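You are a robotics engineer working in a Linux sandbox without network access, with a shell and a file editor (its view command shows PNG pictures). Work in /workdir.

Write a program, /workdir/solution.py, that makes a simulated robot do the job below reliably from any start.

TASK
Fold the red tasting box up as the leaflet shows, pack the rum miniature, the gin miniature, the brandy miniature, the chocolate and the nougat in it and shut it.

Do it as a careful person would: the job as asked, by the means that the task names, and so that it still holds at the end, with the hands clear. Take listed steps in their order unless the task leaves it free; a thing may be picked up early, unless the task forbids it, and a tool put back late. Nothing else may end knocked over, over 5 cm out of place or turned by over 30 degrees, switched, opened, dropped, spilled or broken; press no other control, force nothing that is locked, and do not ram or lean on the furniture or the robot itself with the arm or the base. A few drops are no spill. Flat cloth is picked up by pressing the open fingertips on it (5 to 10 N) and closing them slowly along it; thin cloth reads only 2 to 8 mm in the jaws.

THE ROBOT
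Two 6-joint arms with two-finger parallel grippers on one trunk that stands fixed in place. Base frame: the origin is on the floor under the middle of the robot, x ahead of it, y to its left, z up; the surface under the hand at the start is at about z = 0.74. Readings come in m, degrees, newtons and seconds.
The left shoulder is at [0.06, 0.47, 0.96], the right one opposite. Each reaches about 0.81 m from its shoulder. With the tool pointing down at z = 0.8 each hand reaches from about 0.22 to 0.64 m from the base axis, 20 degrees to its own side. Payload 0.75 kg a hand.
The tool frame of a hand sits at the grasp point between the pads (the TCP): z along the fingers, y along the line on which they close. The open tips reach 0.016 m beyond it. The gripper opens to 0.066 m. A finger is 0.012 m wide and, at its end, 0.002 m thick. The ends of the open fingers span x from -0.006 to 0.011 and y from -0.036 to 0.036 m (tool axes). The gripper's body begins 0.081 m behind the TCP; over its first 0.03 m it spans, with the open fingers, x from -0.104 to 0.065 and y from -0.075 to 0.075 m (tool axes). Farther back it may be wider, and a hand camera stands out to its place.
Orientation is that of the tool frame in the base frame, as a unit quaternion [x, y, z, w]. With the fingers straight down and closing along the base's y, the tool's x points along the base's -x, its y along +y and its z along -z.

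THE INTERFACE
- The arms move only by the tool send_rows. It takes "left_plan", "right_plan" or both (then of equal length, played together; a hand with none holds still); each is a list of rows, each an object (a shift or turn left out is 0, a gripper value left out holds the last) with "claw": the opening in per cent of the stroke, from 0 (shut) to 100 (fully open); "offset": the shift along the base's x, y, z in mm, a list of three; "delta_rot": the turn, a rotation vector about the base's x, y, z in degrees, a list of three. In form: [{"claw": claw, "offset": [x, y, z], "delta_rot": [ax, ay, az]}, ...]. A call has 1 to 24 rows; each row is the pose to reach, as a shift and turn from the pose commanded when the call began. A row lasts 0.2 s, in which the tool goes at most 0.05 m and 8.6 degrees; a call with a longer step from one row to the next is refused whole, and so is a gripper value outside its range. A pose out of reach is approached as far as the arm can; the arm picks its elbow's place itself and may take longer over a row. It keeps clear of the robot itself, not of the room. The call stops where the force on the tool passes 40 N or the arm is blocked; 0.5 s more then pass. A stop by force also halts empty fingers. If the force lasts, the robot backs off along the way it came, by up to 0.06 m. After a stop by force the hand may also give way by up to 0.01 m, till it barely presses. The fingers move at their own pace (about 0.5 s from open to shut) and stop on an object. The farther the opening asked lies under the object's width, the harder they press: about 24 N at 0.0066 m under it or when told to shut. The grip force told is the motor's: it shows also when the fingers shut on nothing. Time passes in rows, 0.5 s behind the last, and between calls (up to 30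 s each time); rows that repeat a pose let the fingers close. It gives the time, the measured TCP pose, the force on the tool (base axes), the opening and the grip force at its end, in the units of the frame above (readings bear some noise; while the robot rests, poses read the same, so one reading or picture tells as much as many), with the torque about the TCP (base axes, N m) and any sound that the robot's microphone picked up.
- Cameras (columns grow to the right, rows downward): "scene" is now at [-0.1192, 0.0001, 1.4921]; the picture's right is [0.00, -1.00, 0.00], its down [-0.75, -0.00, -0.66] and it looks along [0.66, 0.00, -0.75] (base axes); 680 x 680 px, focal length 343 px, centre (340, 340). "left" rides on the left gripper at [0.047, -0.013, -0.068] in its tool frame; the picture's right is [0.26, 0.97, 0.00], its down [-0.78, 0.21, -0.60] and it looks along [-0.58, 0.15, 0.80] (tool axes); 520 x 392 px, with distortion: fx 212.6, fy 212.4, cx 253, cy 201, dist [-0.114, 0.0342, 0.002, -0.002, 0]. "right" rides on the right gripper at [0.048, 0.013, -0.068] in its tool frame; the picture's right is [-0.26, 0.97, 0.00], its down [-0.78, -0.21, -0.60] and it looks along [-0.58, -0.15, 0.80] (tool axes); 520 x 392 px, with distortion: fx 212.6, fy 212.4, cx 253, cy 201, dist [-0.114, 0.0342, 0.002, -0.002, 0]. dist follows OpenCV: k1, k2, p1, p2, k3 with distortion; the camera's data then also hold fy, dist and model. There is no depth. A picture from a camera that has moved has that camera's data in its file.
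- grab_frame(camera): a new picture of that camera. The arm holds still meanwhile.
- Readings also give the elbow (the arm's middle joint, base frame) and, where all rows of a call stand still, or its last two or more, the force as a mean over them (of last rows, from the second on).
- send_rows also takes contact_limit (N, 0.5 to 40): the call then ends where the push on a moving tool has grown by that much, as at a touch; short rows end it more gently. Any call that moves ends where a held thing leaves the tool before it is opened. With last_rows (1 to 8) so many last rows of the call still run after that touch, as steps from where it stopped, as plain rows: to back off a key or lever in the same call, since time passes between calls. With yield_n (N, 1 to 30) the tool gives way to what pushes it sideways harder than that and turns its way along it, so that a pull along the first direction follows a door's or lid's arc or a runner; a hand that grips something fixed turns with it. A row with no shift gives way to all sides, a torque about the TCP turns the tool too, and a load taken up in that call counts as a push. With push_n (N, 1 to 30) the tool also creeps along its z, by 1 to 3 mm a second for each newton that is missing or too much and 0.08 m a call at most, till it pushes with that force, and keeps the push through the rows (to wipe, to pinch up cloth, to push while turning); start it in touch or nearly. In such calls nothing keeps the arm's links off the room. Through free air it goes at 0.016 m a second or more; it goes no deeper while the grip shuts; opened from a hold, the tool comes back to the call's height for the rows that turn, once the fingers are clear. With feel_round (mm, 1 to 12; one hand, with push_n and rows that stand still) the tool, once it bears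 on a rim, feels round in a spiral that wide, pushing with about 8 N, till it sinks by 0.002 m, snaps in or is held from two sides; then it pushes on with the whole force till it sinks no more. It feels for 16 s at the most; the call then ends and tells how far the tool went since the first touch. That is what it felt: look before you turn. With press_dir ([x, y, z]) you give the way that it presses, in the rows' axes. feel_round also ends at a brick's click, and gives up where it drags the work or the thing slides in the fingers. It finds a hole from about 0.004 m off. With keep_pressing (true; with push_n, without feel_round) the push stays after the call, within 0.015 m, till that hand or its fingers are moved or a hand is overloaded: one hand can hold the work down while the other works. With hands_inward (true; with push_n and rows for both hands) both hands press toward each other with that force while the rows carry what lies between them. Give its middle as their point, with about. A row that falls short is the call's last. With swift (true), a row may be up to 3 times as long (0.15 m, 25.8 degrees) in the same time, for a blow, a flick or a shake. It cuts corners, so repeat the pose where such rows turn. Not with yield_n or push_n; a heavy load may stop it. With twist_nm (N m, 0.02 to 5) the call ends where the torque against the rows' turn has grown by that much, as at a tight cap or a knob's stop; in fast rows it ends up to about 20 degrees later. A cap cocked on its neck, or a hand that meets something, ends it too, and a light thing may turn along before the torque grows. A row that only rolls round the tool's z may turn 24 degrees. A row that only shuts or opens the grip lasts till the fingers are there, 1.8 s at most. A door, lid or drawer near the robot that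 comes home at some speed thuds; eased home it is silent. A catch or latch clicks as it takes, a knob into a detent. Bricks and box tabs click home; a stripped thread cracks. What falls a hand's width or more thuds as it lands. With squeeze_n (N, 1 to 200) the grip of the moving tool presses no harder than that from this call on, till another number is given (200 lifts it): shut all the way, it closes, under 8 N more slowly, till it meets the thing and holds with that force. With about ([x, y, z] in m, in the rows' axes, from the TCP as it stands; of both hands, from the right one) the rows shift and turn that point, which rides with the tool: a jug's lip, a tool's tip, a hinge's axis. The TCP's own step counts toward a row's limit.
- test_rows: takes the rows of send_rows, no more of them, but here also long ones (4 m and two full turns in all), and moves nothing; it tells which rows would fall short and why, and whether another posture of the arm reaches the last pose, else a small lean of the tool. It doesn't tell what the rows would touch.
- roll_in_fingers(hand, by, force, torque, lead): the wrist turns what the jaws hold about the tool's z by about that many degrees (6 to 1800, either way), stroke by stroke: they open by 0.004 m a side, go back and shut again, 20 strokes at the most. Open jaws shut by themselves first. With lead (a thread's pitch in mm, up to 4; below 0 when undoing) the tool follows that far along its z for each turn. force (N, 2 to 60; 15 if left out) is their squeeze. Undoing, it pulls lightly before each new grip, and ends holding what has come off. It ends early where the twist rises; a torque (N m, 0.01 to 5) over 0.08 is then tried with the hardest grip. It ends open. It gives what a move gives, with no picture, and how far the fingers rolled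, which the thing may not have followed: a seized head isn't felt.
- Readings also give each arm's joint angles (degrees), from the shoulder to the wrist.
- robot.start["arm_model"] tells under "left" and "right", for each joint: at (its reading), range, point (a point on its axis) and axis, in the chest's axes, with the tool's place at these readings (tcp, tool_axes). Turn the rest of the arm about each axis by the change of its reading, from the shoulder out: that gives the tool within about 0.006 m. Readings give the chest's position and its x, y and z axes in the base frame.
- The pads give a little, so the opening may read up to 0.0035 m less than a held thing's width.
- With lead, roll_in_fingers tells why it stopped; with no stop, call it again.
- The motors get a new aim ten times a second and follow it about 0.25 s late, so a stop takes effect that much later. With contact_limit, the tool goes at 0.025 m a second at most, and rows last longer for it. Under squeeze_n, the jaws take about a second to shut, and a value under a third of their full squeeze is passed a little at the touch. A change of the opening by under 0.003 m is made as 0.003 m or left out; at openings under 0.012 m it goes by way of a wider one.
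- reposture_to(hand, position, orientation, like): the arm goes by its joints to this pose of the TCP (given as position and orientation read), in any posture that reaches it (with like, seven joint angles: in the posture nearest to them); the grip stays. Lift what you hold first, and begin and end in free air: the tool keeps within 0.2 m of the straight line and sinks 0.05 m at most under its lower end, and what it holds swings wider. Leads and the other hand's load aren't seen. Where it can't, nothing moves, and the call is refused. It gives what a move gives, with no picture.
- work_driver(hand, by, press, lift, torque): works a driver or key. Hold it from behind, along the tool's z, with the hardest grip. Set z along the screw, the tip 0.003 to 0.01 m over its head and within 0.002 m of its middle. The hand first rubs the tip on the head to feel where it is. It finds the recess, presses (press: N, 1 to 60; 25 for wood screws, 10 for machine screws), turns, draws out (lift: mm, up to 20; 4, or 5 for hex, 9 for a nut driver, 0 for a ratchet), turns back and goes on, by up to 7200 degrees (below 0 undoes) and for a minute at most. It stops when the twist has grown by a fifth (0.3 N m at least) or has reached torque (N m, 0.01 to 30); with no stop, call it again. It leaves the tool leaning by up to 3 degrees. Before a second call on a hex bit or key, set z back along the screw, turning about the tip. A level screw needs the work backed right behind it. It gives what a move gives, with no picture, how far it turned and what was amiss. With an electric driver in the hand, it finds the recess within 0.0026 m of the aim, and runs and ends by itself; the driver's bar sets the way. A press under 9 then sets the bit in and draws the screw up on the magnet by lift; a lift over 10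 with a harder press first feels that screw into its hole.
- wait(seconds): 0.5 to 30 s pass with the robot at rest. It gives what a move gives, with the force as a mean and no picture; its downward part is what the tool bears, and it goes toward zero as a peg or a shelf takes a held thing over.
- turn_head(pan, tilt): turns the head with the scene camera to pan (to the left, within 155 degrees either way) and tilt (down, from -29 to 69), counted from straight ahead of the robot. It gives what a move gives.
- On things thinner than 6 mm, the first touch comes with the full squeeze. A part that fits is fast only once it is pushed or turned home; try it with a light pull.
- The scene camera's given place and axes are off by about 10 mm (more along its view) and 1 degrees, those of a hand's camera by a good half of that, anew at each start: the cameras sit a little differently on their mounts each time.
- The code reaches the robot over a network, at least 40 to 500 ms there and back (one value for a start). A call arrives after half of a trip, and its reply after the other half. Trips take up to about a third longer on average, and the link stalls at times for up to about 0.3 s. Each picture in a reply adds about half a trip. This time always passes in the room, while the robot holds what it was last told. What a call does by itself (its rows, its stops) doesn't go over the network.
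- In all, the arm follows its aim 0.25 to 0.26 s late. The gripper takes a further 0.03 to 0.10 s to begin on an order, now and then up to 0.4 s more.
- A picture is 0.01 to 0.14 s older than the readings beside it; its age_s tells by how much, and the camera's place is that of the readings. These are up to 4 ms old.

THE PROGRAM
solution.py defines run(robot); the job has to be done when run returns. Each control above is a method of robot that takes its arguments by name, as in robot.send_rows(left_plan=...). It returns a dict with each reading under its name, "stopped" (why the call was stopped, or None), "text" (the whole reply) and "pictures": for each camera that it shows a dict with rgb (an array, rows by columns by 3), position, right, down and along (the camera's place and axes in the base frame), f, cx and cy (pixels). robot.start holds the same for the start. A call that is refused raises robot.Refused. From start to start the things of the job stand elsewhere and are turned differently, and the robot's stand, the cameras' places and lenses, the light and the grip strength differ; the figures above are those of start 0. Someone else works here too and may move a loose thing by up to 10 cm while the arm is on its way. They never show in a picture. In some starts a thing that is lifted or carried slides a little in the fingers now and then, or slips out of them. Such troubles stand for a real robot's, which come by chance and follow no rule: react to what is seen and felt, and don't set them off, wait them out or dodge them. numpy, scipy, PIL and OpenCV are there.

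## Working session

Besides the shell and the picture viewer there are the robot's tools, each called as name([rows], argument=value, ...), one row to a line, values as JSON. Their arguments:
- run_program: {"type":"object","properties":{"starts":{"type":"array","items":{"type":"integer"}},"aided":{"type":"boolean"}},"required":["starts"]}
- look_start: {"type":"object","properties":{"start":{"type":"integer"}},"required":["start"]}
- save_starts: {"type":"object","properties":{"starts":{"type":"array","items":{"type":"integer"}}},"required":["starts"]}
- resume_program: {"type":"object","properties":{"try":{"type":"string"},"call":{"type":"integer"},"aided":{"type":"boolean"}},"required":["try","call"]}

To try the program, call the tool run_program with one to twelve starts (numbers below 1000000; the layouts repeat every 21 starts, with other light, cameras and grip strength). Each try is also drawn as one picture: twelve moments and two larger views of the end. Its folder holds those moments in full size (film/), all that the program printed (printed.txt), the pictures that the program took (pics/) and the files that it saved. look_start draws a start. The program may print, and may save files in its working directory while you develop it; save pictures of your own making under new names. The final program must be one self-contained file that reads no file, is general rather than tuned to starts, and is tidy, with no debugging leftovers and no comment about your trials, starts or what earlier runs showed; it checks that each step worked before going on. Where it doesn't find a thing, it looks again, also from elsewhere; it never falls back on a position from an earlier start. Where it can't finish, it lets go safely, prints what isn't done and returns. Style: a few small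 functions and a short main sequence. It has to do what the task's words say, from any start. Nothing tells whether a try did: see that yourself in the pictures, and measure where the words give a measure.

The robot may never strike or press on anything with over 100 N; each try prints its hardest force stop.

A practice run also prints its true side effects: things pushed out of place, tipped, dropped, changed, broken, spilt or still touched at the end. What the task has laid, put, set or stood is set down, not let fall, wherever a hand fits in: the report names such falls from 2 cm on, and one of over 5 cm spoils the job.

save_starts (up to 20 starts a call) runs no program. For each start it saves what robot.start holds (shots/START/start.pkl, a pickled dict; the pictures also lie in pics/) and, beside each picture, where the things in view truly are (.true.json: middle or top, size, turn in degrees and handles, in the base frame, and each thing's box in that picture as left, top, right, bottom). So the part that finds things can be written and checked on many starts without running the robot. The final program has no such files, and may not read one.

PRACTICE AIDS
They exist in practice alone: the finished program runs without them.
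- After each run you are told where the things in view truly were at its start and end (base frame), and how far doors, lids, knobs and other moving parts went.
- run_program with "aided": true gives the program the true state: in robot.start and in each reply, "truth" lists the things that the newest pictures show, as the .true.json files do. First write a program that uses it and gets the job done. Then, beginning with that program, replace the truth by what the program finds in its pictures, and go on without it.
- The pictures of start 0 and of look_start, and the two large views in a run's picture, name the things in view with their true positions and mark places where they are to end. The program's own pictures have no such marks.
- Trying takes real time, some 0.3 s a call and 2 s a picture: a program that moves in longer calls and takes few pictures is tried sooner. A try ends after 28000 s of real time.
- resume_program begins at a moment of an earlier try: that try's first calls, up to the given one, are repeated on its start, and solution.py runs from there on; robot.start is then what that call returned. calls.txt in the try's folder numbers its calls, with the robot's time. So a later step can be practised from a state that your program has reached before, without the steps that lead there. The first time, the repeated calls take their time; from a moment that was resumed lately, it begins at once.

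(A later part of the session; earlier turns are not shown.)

```bash
cd /workdir && cat lib.py vis.py
```

```text
import re
from collections import namedtuple

import numpy as np
import cv2
from scipy.ndimage import map_coordinates
from scipy.spatial.transform import Rotation as Rot

HANDS = ("left", "right")
SHOULDER = {"left": np.array([0.06, 0.47, 0.96]), "right": np.array([0.06, -0.47, 0.96])}
LIMITS = np.array([[-175, 175], [-104, 70], [2, 178], [-175, 175], [-105, 126], [-175, 175]], float)
UP = np.array([0.0, 0.0, 1.0])


def unit(v):
    v = np.asarray(v, float)
    return v / np.linalg.norm(v)


def turn(axis, degrees):
    return cv2.Rodrigues(unit(axis) * np.radians(degrees))[0]


def spun(vector):
    return cv2.Rodrigues(np.radians(vector))[0]


def rotvec(R):
    return np.degrees(Rot.from_matrix(R).as_rotvec())


def frame(z, y=None, x=None):
    z = unit(z)
    if y is None:
        y = np.cross(z, x)
    y = unit(np.asarray(y, float) - z * np.dot(y, z))
    return np.column_stack([np.cross(y, z), y, z])


def joints(hand, p, R, near=(0, 0, 0, 0, 60, 0)):
    """Joint angles for a tool pose, in the wrist posture nearest to near; None if the arm is too short."""
    w = p - 0.2 * R[:, 2] - SHOULDER[hand]
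    upper, fore, skew = np.hypot(0.0595, 0.3), 0.3, np.arctan2(0.0595, 0.3)
    c = (w @ w - upper ** 2 - fore ** 2) / (2 * upper * fore)
    if abs(c) > 1:
        return None
    bend = np.arccos(c)
    lift = np.arctan2(np.hypot(w[0], w[1]), w[2]) - np.arctan2(fore * np.sin(bend), upper + fore * c) - skew
    pan, lift, elbow = np.degrees([np.arctan2(w[1], w[0]), lift, bend + skew])
    W = (turn(UP, pan) @ turn([0, 1, 0], lift + elbow)).T @ R
    m = -1 if hand == "left" else 1
    wrists = np.degrees([[m * np.arctan2(s * W[1, 2], s * W[0, 2]), s * np.arccos(np.clip(W[2, 2], -1, 1)),
                          m * np.arctan2(s * W[2, 1], -s * W[2, 0])] for s in (1, -1)])
    return np.r_[m * pan, lift, elbow, min(wrists, key=lambda v: np.abs(v - near[3:]).sum())]


def links(hand, q):
    """A point on each joint's axis, the axes, and the tool's pose, for joint angles q."""
    m = -1 if hand == "left" else 1
    p, R, points, axes = SHOULDER[hand], np.eye(3), [], []
    for angle, axis, link in zip(q, ([0, 0, m], [0, 1, 0], [0, 1, 0], [0, 0, m], [0, 1, 0], [0, 0, m]),
                                 ([0, 0, 0], [0.0595, 0, 0.3], [0, 0, 0.2], [0, 0, 0.1], [0, 0, 0.1], [0, 0, 0.1])):
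        points.append(p)
        axes.append(R @ axis)
        R = R @ turn(axis, angle)
        p = p + R @ link
    return np.array(points), np.array(axes), (p, R)


def joint_torques(hand, q, load):
    """What the joints must give for the tool to exert load = [force, torque about the TCP]."""
    points, axes, (p, _) = links(hand, q)
    return ((np.cross(p - points, load[:3]) + load[3:]) * axes).sum(1)


def droop(hand, q):
    """Degrees by which each joint sinks under the arm's own weight."""
    points, axes, (p, R) = links(hand, q)
    masses = ((1, 0.3 * points[1] + 0.7 * points[2], 0.8), (2, points[3], 0.85), (4, p - 0.11 * R[:, 2], 0.85))
    torque = sum((np.cross(c - points, -9.8 * m * UP) * axes).sum(1) * (np.arange(6) <= k) for k, c, m in masses)
    return torque * [0, 0.135, 0.16, 0.6, 0.2, 0]


def margin(hand, p, R):
    q = joints(hand, p, R)
    if q is None:
        return -99.0
    return min((q - LIMITS[:, 0]).min(), (LIMITS[:, 1] - q).min(), q[2] - 25)

# ---------------------------------------------------------------- seeing
TABLE = 0.74
BOARD = 0.003


def mirrored(half):
    return half + [(-x, y) for x, y in half[::-1]]


def blank_panels():
    """name -> (parent, a point on the crease, direction away from it, outline), in mm on the flat blank."""
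    panels = {
        "bottom": (None, (0, 0), (0, 1), mirrored([(101.5, -76.5), (101.5, 76.5)])),
        "front": ("bottom", (0, -76.5), (0, -1), mirrored([(102.6, -124), (102.6, -76.5)])),
        "rim": ("front", (0, -124), (0, -1), mirrored([(98.5, -131), (99, -124)])),
        "inner": ("rim", (0, -131), (0, -1), mirrored(
            [(38.3, -177.1), (40.3, -180), (71.4, -180), (73.4, -177.1), (95.8, -177.1), (98.5, -131)])),
        "back": ("bottom", (0, 76.5), (0, 1), mirrored([(101, 76.5), (101, 124)])),
        "lid": ("back", (0, 124), (0, 1), mirrored([(97.3, 124), (97.3, 268.3)])),
        "flap": ("lid", (0, 268.3), (0, 1), mirrored([(92.2, 268.3), (80.3, 307.7)])),
    }
    for s, tag in ((1, "+"), (-1, "-")):
        for name, parent, crease, away, outline in (
            ("side", "bottom", (101.5, 0), (1, 0), [(101.5, -73.5), (149.3, -73.5), (149.3, 73.5), (101.5, 73.5)]),
            ("fore", "side" + tag, (126, -73.5), (0, -1),
             [(104.8, -132.9), (137.4, -132.9), (147.4, -112.6), (147.4, -73.5), (104.8, -73.5)]),
            ("hind", "side" + tag, (126, 73.5), (0, 1),
             [(104.8, 73.5), (147.4, 73.5), (147.4, 109.1), (137.4, 129.1), (104.8, 129.1)]),
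            ("wing", "lid", (97.3, 200), (1, 0),
             [(97.3, 131.2), (107.6, 134.4), (118.4, 143.8), (127.7, 157.3), (136.8, 175.3), (136.8, 245.9), (97.3, 261.4)]),
        ):
            panels[name + tag] = (parent, (s * crease[0], crease[1]), (s * away[0], away[1]),
                                  [(s * x, y) for x, y in outline[::s]])
    return panels


def rim_samples(outline, gap=4.0):
    """Points along an anticlockwise outline and the outward normal at each."""
    points, normals = [], []
    for a, b in zip(np.array(outline, float), np.roll(outline, -1, 0)):
        n = int(np.linalg.norm(b - a) / gap)
        points += [(*(a + (b - a) * (i + 0.5) / n) / 1000, 0) for i in range(n)]
        normals += [(*unit([b[1] - a[1], a[0] - b[0]]), 0)] * n
    return np.array(points), np.array(normals)


PANELS = blank_panels()
HINGES = list(PANELS)[1:]
RIMS = {name: rim_samples(panel[3]) for name, panel in PANELS.items()}


def panel_poses(box):
    """box = [x, y, yaw, hinge angles...] -> name: (origin, axes) that carry flat-blank points into the base frame."""
    poses = {"bottom": (np.array([box[0], box[1], TABLE + BOARD / 2]), turn(UP, box[2]))}
    for name, angle in zip(HINGES, box[3:]):
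        parent, crease, away, _ = PANELS[name]
        o, R = poses[parent]
        pivot, fold = np.array([*crease, 0]) / 1000, turn([away[1], -away[0], 0], angle)
        poses[name] = (o + R @ (pivot - fold @ pivot), R @ fold)
    return poses


def project(pic, q):
    """Pixels of points given in the camera's frame; NaN outside its cone."""
    z = np.where(q[:, 2] > 0.005, q[:, 2], np.nan)
    x, y = q[:, 0] / z, q[:, 1] / z
    k1, k2, p1, p2 = pic.get("dist", np.zeros(5))[:4]
    r2 = x * x + y * y
    g = np.where(r2 < 4, 1 + k1 * r2 + k2 * r2 * r2, np.nan)
    return np.column_stack([(x * g + 2 * p1 * x * y + p2 * (r2 + 2 * x * x)) * pic["f"] + pic["cx"] - 0.5,
                            (y * g + p1 * (r2 + 2 * y * y) + 2 * p2 * x * y) * pic.get("fy", pic["f"]) + pic["cy"] - 0.5])


def sample(image, pixels, fill=np.nan):
    at = np.nan_to_num(pixels, nan=-9)
    return map_coordinates(image, [at[..., 1], at[..., 0]], order=1, cval=fill, output=np.float32)


def find_edges(field, at, normal, reach, least):
    """Along each normal, the nearby place where the field falls most steeply (NaN where it doesn't)."""
    s = np.arange(-reach - 1.5, reach + 1.6, 0.5)
    profile = sample(field, at[:, None] + normal[:, None] * s[:, None])
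    fall, s = np.nan_to_num(profile[:, :-4] - profile[:, 4:], nan=-999), s[2:-2]
    peak = (fall[:, 1:-1] >= fall[:, :-2]) & (fall[:, 1:-1] >= fall[:, 2:]) & (np.minimum(fall[:, :-2], fall[:, 2:]) > -999)
    k = 1 + (peak * fall[:, 1:-1] * np.exp(-0.5 * (s[1:-1] / reach) ** 2)).argmax(1)
    rows = np.arange(len(k))
    a, b, c = (fall[rows, k + j] for j in (-1, 0, 1))
    offset = s[k] + 0.25 * (a - c) / np.minimum(a - 2 * b + c, -1e-6)
    return np.where(peak[rows, k - 1] & (b > least), offset, np.nan)


def fit_edges(pic, model, measure, mean, cov, reaches, start=None):
    """Robust update of an estimate (mean, cov) so that a model's edges lie on those of a picture.

    model(x) gives edge points and tangents in the camera's frame, measure(x, pixels, normals, reach) how far along
    its normal each edge really lies. Returns the estimate, its covariance and which points agree with it."""
    x, prior = np.array(mean if start is None else start, float), np.linalg.inv(cov)
    probes = np.diag(np.sqrt(np.diag(cov)) * 1e-3)
    for reach in reaches:
        points, tangents = model(x)
        at = project(pic, points)
        along = project(pic, points + 1e-4 * tangents) - at
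        normal = along[:, ::-1] * [-1, 1] / np.linalg.norm(along, axis=1)[:, None]
        offset = measure(x, at, normal, reach)
        ok = np.isfinite(offset)
        J = np.column_stack([((project(pic, model(x + e)[0][ok]) - at[ok]) * normal[ok]).sum(1) / e.sum() for e in probes])
        J, r, step = np.nan_to_num(J), offset[ok], np.zeros(len(x))
        for scale in reach * np.array([0.6, 0.4, 0.25, 0.25]):
            w = (1 + ((r - J @ step) / scale) ** 2) ** -2 / (2 * scale) ** 2
            info = prior + J.T @ (J * w[:, None])
            step = np.linalg.solve(info, J.T @ (w * r) + prior @ (mean - x))
        x = x + step
    ok[ok] = np.abs(r - J @ step) < 1.0
    return x, np.linalg.inv(info), ok


def nudged(pose, error):
    """A pose moved by error = [shift in m, turn in degrees about its own origin]."""
    return pose[0] + error[:3], Rot.from_rotvec(np.radians(error[3:])).as_matrix() @ pose[1]


def camera_pose(pic):
    return np.array(pic["position"]), frame(pic["along"], y=pic["down"])


def finger_edges(opening):
    """Points and tangents along the two fingers' outlines as a hand camera sees them, in the tool frame."""
    points, tangents = [], []
    for s in (1, -1):
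        for a, b, n in (((15.28, 15.09, -14), (9.11, 2.37, 16), 20), ((9.11, 0, 16), (-0.57, 0, 16.05), 4),
                        ((-0.57, 0, 16.05), (-18.57, 4.95, -34), 25)):
            a, b = ((np.array(v) / 1000 + [0, opening / 2, 0]) * [1, s, 1] for v in (a, b))
            points += [a + (b - a) * (i + 0.8) / (n + 0.6) for i in range(n)]
            tangents += [s * unit(b - a)] * n
    return np.array(points), np.array(tangents)


def find_mount(pic, nominal, opening):
    """Where a hand's camera really sits in the tool frame, from the outline of the open fingers."""
    points, tangents = finger_edges(opening)
    field = -60 * np.log(pic["rgb"].max(2).astype(np.float32) + 30)

    def model(x):
        p, R = nudged(nominal, x)
        return (points - p) @ R, tangents @ R

    x, _, ok = fit_edges(pic, model, lambda x, at, n, reach: find_edges(field, at, n, reach, 9), np.zeros(6),
                         np.diag(np.square([0.004, 0.004, 0.006, 0.3, 0.3, 0.3])), (30, 24, 16, 9, 5, 3, 2))
    return nudged(nominal, x), ok.mean()


def redness(pic):
    """How red each pixel is; NaN on and beside the robot's black parts, which hide edges."""
    rgb = pic["rgb"].astype(np.float32)
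    red = rgb[..., 0] - rgb[..., 1:].mean(2)
    size = 7 if "dist" in pic else 3
    dark = cv2.morphologyEx(((rgb.max(2) < 85) & (red < 20)).astype(np.uint8), cv2.MORPH_OPEN, np.ones((size, size)))
    return np.where(cv2.dilate(dark, np.ones((size, size))) > 0, np.nan, red)


def box_edges(box, eye):
    """Points and tangents along all panels' rims, in the frame of a camera at eye = (place, axes)."""
    points, tangents = [], []
    for name, (o, R) in panel_poses(box).items():
        at, out = RIMS[name]
        facing = np.sign((eye[0] - o) @ R[:, 2])
        points.append((o + at @ R.T + facing * BOARD / 2 * R[:, 2] - eye[0]) @ eye[1])
        tangents.append(facing * np.cross(UP, out) @ R.T @ eye[1])
    return np.vstack(points), np.vstack(tangents)


def silhouette(pic, at):
    mask = np.zeros(pic["rgb"].shape[:2], np.uint8)
    for rim in np.split(at, np.cumsum([len(r[0]) for r in RIMS.values()])[:-1]):
        rim = rim[np.isfinite(rim[:, 0])]
        if len(rim) > 2:
            cv2.fillPoly(mask, [np.round(rim * 16).astype(np.int32)], 1, shift=4)
    return cv2.morphologyEx(mask, cv2.MORPH_CLOSE, np.ones((3, 3)))


def outline_measure(pic):
    field = redness(pic)

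    def measure(x, at, normal, reach):
        free = sample(silhouette(pic, at), at + 2.5 * normal, 1) < 0.5
        return np.where(free, find_edges(field, at, normal, reach, 18), np.nan)
    return measure
```

```bash
cd /workdir && cat rig.py fold.py dev.py
```

```text
# ---------------------------------------------------------------- the robot
FRICTION = np.array([0.22, 0.87, 0.55, 0.25, 0.15, 0.38])
SOFTNESS = np.array([0.45, 0.25, 0.22, 0.8, 0.36, 1.5])
OPEN = 0.066
Aim = namedtuple("Aim", "place axes opening load", defaults=(None, np.zeros(6)))
NB = 3 + len(HINGES)
PART = {"box": slice(0, NB), "left": slice(NB, NB + 9), "right": slice(NB + 9, NB + 18), "scene": slice(NB + 18, NB + 24)}


def in_short_steps(start, rows):
    out, (p0, R0) = [], start
    for p, R, opening in rows:
        rv = rotvec(R @ R0.T)
        n = int(max(np.linalg.norm(p - p0) / 0.047, np.linalg.norm(rv) / 8.2)) + 1
        out += [(p0 + t * (p - p0), spun(t * rv) @ R0, opening) for t in np.arange(1, n + 1) / n]
        p0, R0 = p, R
    return out


class Rig:
    """The robot, with a running estimate of the box and of the arms' and cameras' errors."""

    def __init__(self, robot):
        self.robot, self.last = robot, dict(robot.start)
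        self.x = np.zeros(NB + 24)
        arm = [1, 1, 1.5, 2.5, 2.5, 3, 0.004, 0.004, 0.003]
        self.cov = np.diag(np.square(np.r_[0.01, 0.01, 2, [0.01] * len(HINGES), arm, arm, [0.01] * 3, [0.8] * 3]))
        self.cmd = {h: self.read(h) for h in HANDS}
        self.aim = {h: Aim(*self.read(h), self.width(h)) for h in HANDS}
        self.lead = {h: np.zeros(6) for h in HANDS}
        self.bias = {h: droop(h, self.q(h)) for h in HANDS}
        self.nominal, self.mount, self.seen_at = {}, {}, {h: self.q(h) for h in HANDS}
        for h in HANDS:
            pic, (p, R) = robot.start["pictures"][h], self.read(h)
            c, C = camera_pose(pic)
            self.nominal[h] = (c - p) @ R, R.T @ C
            self.mount[h], _ = find_mount(pic, self.nominal[h], self.width(h))

    @property
    def box(self):
        return self.x[PART["box"]]

    def take(self, reply):
        self.last.update(reply)
        return reply

    def read(self, h):
        return np.array(self.last[h + "_position"]), Rot.from_quat(self.last[h + "_orientation"]).as_matrix()

    def q(self, h):
        told = np.delete(self.last[h + "_joint angles"], 2)
        q = joints(h, *self.read(h), told)
        return told if q is None or np.abs(q - told).max() > 0.3 else q

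    def width(self, h):
        return self.last[h + "_grip_width"]

    def force(self, h):
        return np.array(self.last[h + "_wrist_force"])

    def true_pose(self, h, q, x=None):
        error = (self.x if x is None else x)[PART[h]]
        p, R = links(h, q + error[:6])[2]
        return p + error[6:], R

    def pose(self, h):
        return self.true_pose(h, self.q(h))

    def doubt(self, **sigmas):
        for name, sigma in sigmas.items():
            i = ["x", "y", "yaw"].index(name) if name in ("x", "y", "yaw") else 3 + HINGES.index(name)
            self.cov[i, i] += sigma ** 2

    def eye(self, camera, pic):
        """The true pose of the camera that took a picture, as a function of the estimate."""
        c, C = camera_pose(pic)
        if camera == "scene":
            return lambda x: nudged((c, C), x[PART["scene"]])
        R = C @ self.nominal[camera][1].T
        told = self.q(camera)
        q = joints(camera, c - R @ self.nominal[camera][0], R, told)
        q = told if q is None or np.abs(q - told).max() > 2 else q
        moved = min(1.0, np.abs(q - self.seen_at[camera]).max() / 15 + 0.1)
        self.cov[PART[camera], PART[camera]] += moved * np.diag(np.square([0.03] * 3 + [0.12] * 3 + [0.0005] * 3))
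        self.seen_at[camera] = q

        def pose(x):
            p, R = self.true_pose(camera, q, x)
            return p + R @ self.mount[camera][0], R @ self.mount[camera][1]
        return pose

    def look(self, camera):
        return self.take(self.robot.grab_frame(camera=camera))["pictures"][camera]

    def see(self, camera, reaches=(12, 7, 4, 2.5, 2), pic=None):
        pic = pic or self.look(camera)
        eye = self.eye(camera, pic)
        self.x, self.cov, ok = fit_edges(pic, lambda x: box_edges(x[PART["box"]], eye(x)), outline_measure(pic),
                                         self.x, self.cov, reaches)
        self.fitted = pic, eye(self.x), ok
        return ok.sum()

    def motor_angles(self, h, p, R, near):
        error = self.x[PART[h]]
        q = joints(h, p - error[6:], R, near + error[:6])
        if q is None:
            raise Failed(f"the {h} hand can't reach {np.round(p, 3)}")
        return q - error[:6]

    def rows(self, h, path, step, swing):
        """Commanded poses that take the true tool along a path, allowing for droop, load and joint friction."""
        last, out = self.aim[h], []
        q0 = self.motor_angles(h, last.place, last.axes, self.q(h))
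        for aim in path:
            aim = aim._replace(opening=last.opening) if aim.opening is None else aim
            rv = rotvec(aim.axes @ last.axes.T)
            n = int(max(np.linalg.norm(aim.place - last.place) / step, np.linalg.norm(rv) / swing,
                        np.linalg.norm(aim.load - last.load) / 5)) + 1
            for t in np.arange(1, n + 1) / n:
                place, opening, load = (a + t * (b - a) for a, b in (
                    (last.place, aim.place), (last.opening, aim.opening), (last.load, aim.load)))
                q = self.motor_angles(h, place, spun(t * rv) @ last.axes, q0)
                self.lead[h] = np.clip(self.lead[h] + 10 * (q - q0), -FRICTION, FRICTION)
                give = SOFTNESS * joint_torques(h, q, load) - droop(h, q)
                out.append((*links(h, q + give + self.bias[h] + self.lead[h])[2], opening))
                q0 = q
            last = aim
        self.aim[h] = last
        return in_short_steps(self.cmd[h], out)

    def send(self, plans, retries=6, **options):
        """Plays rows of commanded poses; goes on where card merely slid through the fingers. False if cut short."""
        n = max(map(len, plans.values()))
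        plans = {h: rows + rows[-1:] * (n - len(rows)) for h, rows in plans.items()}
        reply = self.take(self.robot.send_rows(**options, **{h + "_plan": [
            dict(offset=((p - self.cmd[h][0]) * 1000).tolist(), delta_rot=rotvec(R @ self.cmd[h][1].T).tolist(),
                 claw=float(np.clip(100 * opening / OPEN, 0, 100))) for p, R, opening in rows[:24]]
            for h, rows in plans.items()}))
        if not reply["stopped"] and "out of reach" not in reply["text"]:
            self.cmd.update({h: rows[:24][-1][:2] for h, rows in plans.items()})
            return n <= 24 or self.send({h: rows[24:] for h, rows in plans.items()}, retries, **options)
        print("STOP", (reply["stopped"] or "")[:70], [l for l in reply["text"].split("\n") if "reach" in l])
        row = re.search(r"row (\d+)", reply["stopped"] or "")
        rest = {h: [(*self.cmd[h], self.aim[h].opening)] for h in HANDS if row}
        rest.update({h: rows[(int(row[1]) if row else min(n, 24)) - 1:] for h, rows in plans.items()})
        self.cmd.update({h: self.read(h) for h in rest})
        if retries and "held thing" in (reply["stopped"] or ""):
            return self.send({h: in_short_steps(self.cmd[h], rows) for h, rows in rest.items()}, retries - 1)
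        self.aim.update({h: Aim(*self.pose(h), rows[0][2]) for h, rows in rest.items()})
        return False

    def move(self, step=0.03, swing=6.0, free=True, left=None, right=None, **options):
        """Plays each hand's path of aims; False if the robot cut it short."""
        before = {h: self.q(h) for h in HANDS}
        plans = {h: self.rows(h, path, step, swing) for h, path in zip(HANDS, (left, right)) if path}
        if not self.send(plans, **options):
            return False
        for h in plans if free else ():
            q = self.q(h)
            miss = self.motor_angles(h, *self.aim[h][:2], q) - q
            self.bias[h] += miss * np.where(np.abs(q - before[h]) > 0.15, [0.5, 0.7, 0.5, 0.4, 0.4, 0.4], 0.2)
        return True

    def go(self, h, *path, **options):
        return self.move(**{h: list(path)}, **options)

    def way(self, h, aim):
        """A straight way to an aim on which the wrist turns within its range."""
        start, q = self.aim[h], self.q(h)
        q0, q1 = (self.motor_angles(h, a.place, a.axes, q) for a in (start, aim))
        return [aim._replace(place=start.place + t * (aim.place - start.place), axes=self.true_pose(h, q0 + t * (q1 - q0))[1])
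                for t in (0.25, 0.5, 0.75, 1)]

    def settle(self, h, aim, within=0.0012):
        for _ in range(5):
            self.go(h, aim, step=0.006, swing=2)
            if np.linalg.norm(self.pose(h)[0] - aim.place) < within:
                break


class Failed(Exception):
    pass

# ---------------------------------------------------------------- folding
TIP = np.array([0.0042, 0, 0.016])
Crease = namedtuple("Crease", "at out facing width")


def sind(a):
    return np.sin(np.radians(a))


def cosd(a):
    return np.cos(np.radians(a))


def straddle(crease, inset, tilt, opening, rise=0.0, press=0.0, twist=0.0, shove=0.0):
    """The hand across a crease: one fingertip on the board inset from it, the body tilted inward."""
    R = frame(crease.out * sind(tilt) - UP * cosd(tilt), x=crease.facing)
    tip = crease.at - inset * crease.out + UP * (BOARD / 2 + rise + 0.0024 * sind(tilt))
    place = tip + (crease.out * cosd(tilt) + UP * sind(tilt)) * opening / 2 - R @ TIP
    force = -UP * press - crease.out * shove
    return Aim(place, R, opening, np.r_[force, np.cross(tip - place, force) + twist * np.cross(crease.out, UP)])


def span(crease, inset, tilt, angle):
    """The opening at which the outer finger of a straddling hand touches a panel raised by angle."""
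    r = np.linspace(0, crease.width, 30)
    u, z = r * cosd(angle) + BOARD / 2 * sind(angle) + inset, r * sind(angle) - BOARD / 2 * (cosd(angle) + 1)
    along, up = u * cosd(tilt) + z * sind(tilt), z * cosd(tilt) - u * sind(tilt) - 0.0024 * sind(tilt)
    return max(np.where(up > -0.002, along - 0.1 * up, 0).max(), 0)


def pinch(crease, angle, reach, opening=0.0, press=0.0, twist=0.0):
    """The hand over the edge of a panel raised by angle, with the fingertips on its faces at reach from the crease."""
    along = crease.out * cosd(angle) + UP * sind(angle)
    R = frame(-along, x=crease.facing)
    place = crease.at + reach * along - R @ TIP
    force = -UP * press
    return Aim(place, R, opening, np.r_[force, np.cross(crease.at - place, force) + twist * np.cross(crease.out, UP)])

# ---- dev helpers
import pickle
np.set_printoptions(precision=4, suppress=True, linewidth=200)
DOWN = np.diag([-1.0, 1.0, -1.0])
TN = {"left side":"side-","right side":"side+","left front ear":"fore-","right front ear":"fore+","left back ear":"hind-","right back ear":"hind+","front wall":"front","wall top":"rim","inner wall":"inner","back wall":"back","lid":"lid","lid flap":"flap","left lid wing":"wing-","right lid wing":"wing+"}
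def truth(rig):
    return {TN.get(n, n): t for t in rig.last.get("truth", []) for n in [t["name"].replace("red tasting ", "").replace("box ", "")]}
def angles(rig):
    T = truth(rig)
    s = " ".join(f"{n}={t['now']:.0f}" for n, t in sorted(T.items()) if "now" in t and abs(t["now"]) > 0.5)
    if "box" in T:
        b = T["box"]; s += f" | {b['centre']} {b['yaw']:.0f} {b.get('tilt')}"
    return s
def onbox(rig, p):
    return (p - [rig.box[0], rig.box[1], TABLE]) @ turn(UP, rig.box[2])
def say(rig, h, tag=""):
    p, R = rig.pose(h); c, C = rig.aim[h][:2]
    print(f"{tag} {h[0]} p={np.round(onbox(rig,p)*1000,1)} e={np.round((p-c)@turn(UP, rig.box[2])*1000,1)} r={np.round(rotvec(R@C.T),1)} F={rig.force(h)} w={rig.width(h)*1000:.1f} {angles(rig)}")
def radial(h, p, tilt=0.0, spin=0.0):
    d = np.array([p[0]-SHOULDER[h][0], p[1]-SHOULDER[h][1], 0.0]); d = unit(d)
    z = -UP*np.cos(np.radians(tilt)) + d*np.sin(np.radians(tilt))
    return frame(z, y=np.cross(UP, d)) @ turn(UP, spin)
LOG = []
_take = Rig.take
def _t(self, reply):
    r = _take(self, reply)
    LOG.append(({k: v for k, v in reply.items() if k != "pictures"}, dict(self.cmd)))
    for l in reply["text"].split("\n"):
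        if "sound" in l or "heard" in l or "click" in l: print("SOUND", l)
    return r
Rig.take = _t
def dump():
    pickle.dump(LOG, open("log.pkl", "wb"))
def boxframe(rig):
    R = turn(UP, rig.box[2]); c = np.array([*rig.box[:2], TABLE])
    return (lambda *v: c + R @ np.array(v)), R
def lean(d, deg):
    return -UP*np.cos(np.radians(deg)) + unit(d)*np.sin(np.radians(deg))
_see = Rig.see
NS = [0]; LOUD = []
def _s(self, camera, *a, **k):
    n = _see(self, camera, *a, **k)
    pic, eye, ok = self.fitted
    im = np.ascontiguousarray(pic["rgb"][:, :, ::-1]); u = project(pic, box_edges(self.box, eye)[0]); k = 1
    if camera == "scene":
        c = np.nanmean(u, 0).astype(int); c = np.clip(c, 135, 540); im = cv2.resize(im[c[1]-98:c[1]+98, c[0]-130:c[0]+130], None, fx=2, fy=2, interpolation=cv2.INTER_CUBIC); u = (u - c + [130.5, 98.5])*2 - 0.5
    for a, o in zip(u, ok):
        if np.isfinite(a[0]) and abs(a).max() < 2000: cv2.circle(im, tuple((a*16).astype(int).tolist()), 10, (0,255,0) if o else (255,128,0), -1, cv2.LINE_AA, 4)
    NS[0] += 1
    cv2.imwrite(f"{NS[0]:03d}_{camera[0]}.jpg", im if camera == "scene" else im[::-1, ::-1])
    if LOUD: print(f"see{NS[0]} {camera} n={n} box={self.box[:3]}", " ".join(f"{m}={a:.0f}" for m, a in zip(HINGES, self.box[3:]) if abs(a) > 1), "| true", angles(self))
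    return n
Rig.see = _s
def init_truth(rig):
    b = truth(rig)["box"]; rig.x[:3] = [*b["centre"][:2], b["yaw"]]
WIDE = (30, 22, 14, 8, 4, 2.5, 2)
def save(rig, name):
    pickle.dump(({**{k: v for k, v in rig.__dict__.items() if k not in ("robot", "fitted")}, "aim": {h: tuple(a) for h, a in rig.aim.items()}}, len(LOG) + BASE[0]), open(name + ".pkl", "wb"))
    print("CHECKPOINT", name, len(LOG) + BASE[0])
BASE = [0]
def load(robot, run, name):
    import glob
    d, BASE[0] = pickle.load(open(glob.glob(f"/workdir/runs/{run:03d}_*/{name}.pkl")[0], "rb"))
    rig = Rig.__new__(Rig); rig.__dict__.update(d); rig.robot = robot; rig.last.update(robot.start)
    rig.aim = {h: a if len(a) == 4 else (*a, rig.width(h)) for h, a in rig.aim.items()}; rig.aim = {h: Aim(*a) for h, a in rig.aim.items()}
    return rig
def about(pose, pivot, T):
    return pivot + T @ (pose[0] - pivot), T @ pose[1]
def tips(rig, h, corner=0.0042):
    p, R = rig.pose(h)
    t = np.array([onbox(rig, p + R @ [corner, s * rig.width(h) / 2, 0.016]) * 1000 for s in (1, -1)])
    return f"{np.round(t[0],1)} {np.round(t[1],1)} F {rig.force(h)} g {rig.last[h+'_grasp_force']} w {rig.width(h)*1000:.1f} {angles(rig).split('|')[0]}"
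def sync(rig):
    for n, t in truth(rig).items():
        if n in HINGES: rig.x[3+HINGES.index(n)] = t["now"]
def track(rig, cams, reaches=(8, 4, 2.5, 2)):
    b = truth(rig).get("box")
    if b: rig.x[:2] = b["centre"][:2]; rig.x[2] = b["yaw"]
    for i, s in enumerate((0.0007, 0.0007, 0.5)): rig.cov[i, :] = rig.cov[:, i] = 0; rig.cov[i, i] = s * s
    sync(rig)
    for c in cams: rig.see(c, reaches)
def side_crease(rig, s, y):
    B, RB = boxframe(rig)
    return Crease(B(s*0.1015, y, BOARD/2), s*RB[:,0], -RB[:,1], 0.0478)
def T(rig, n): return truth(rig)[n]["now"] if n in truth(rig) else rig.box[3+HINGES.index(n)]
```

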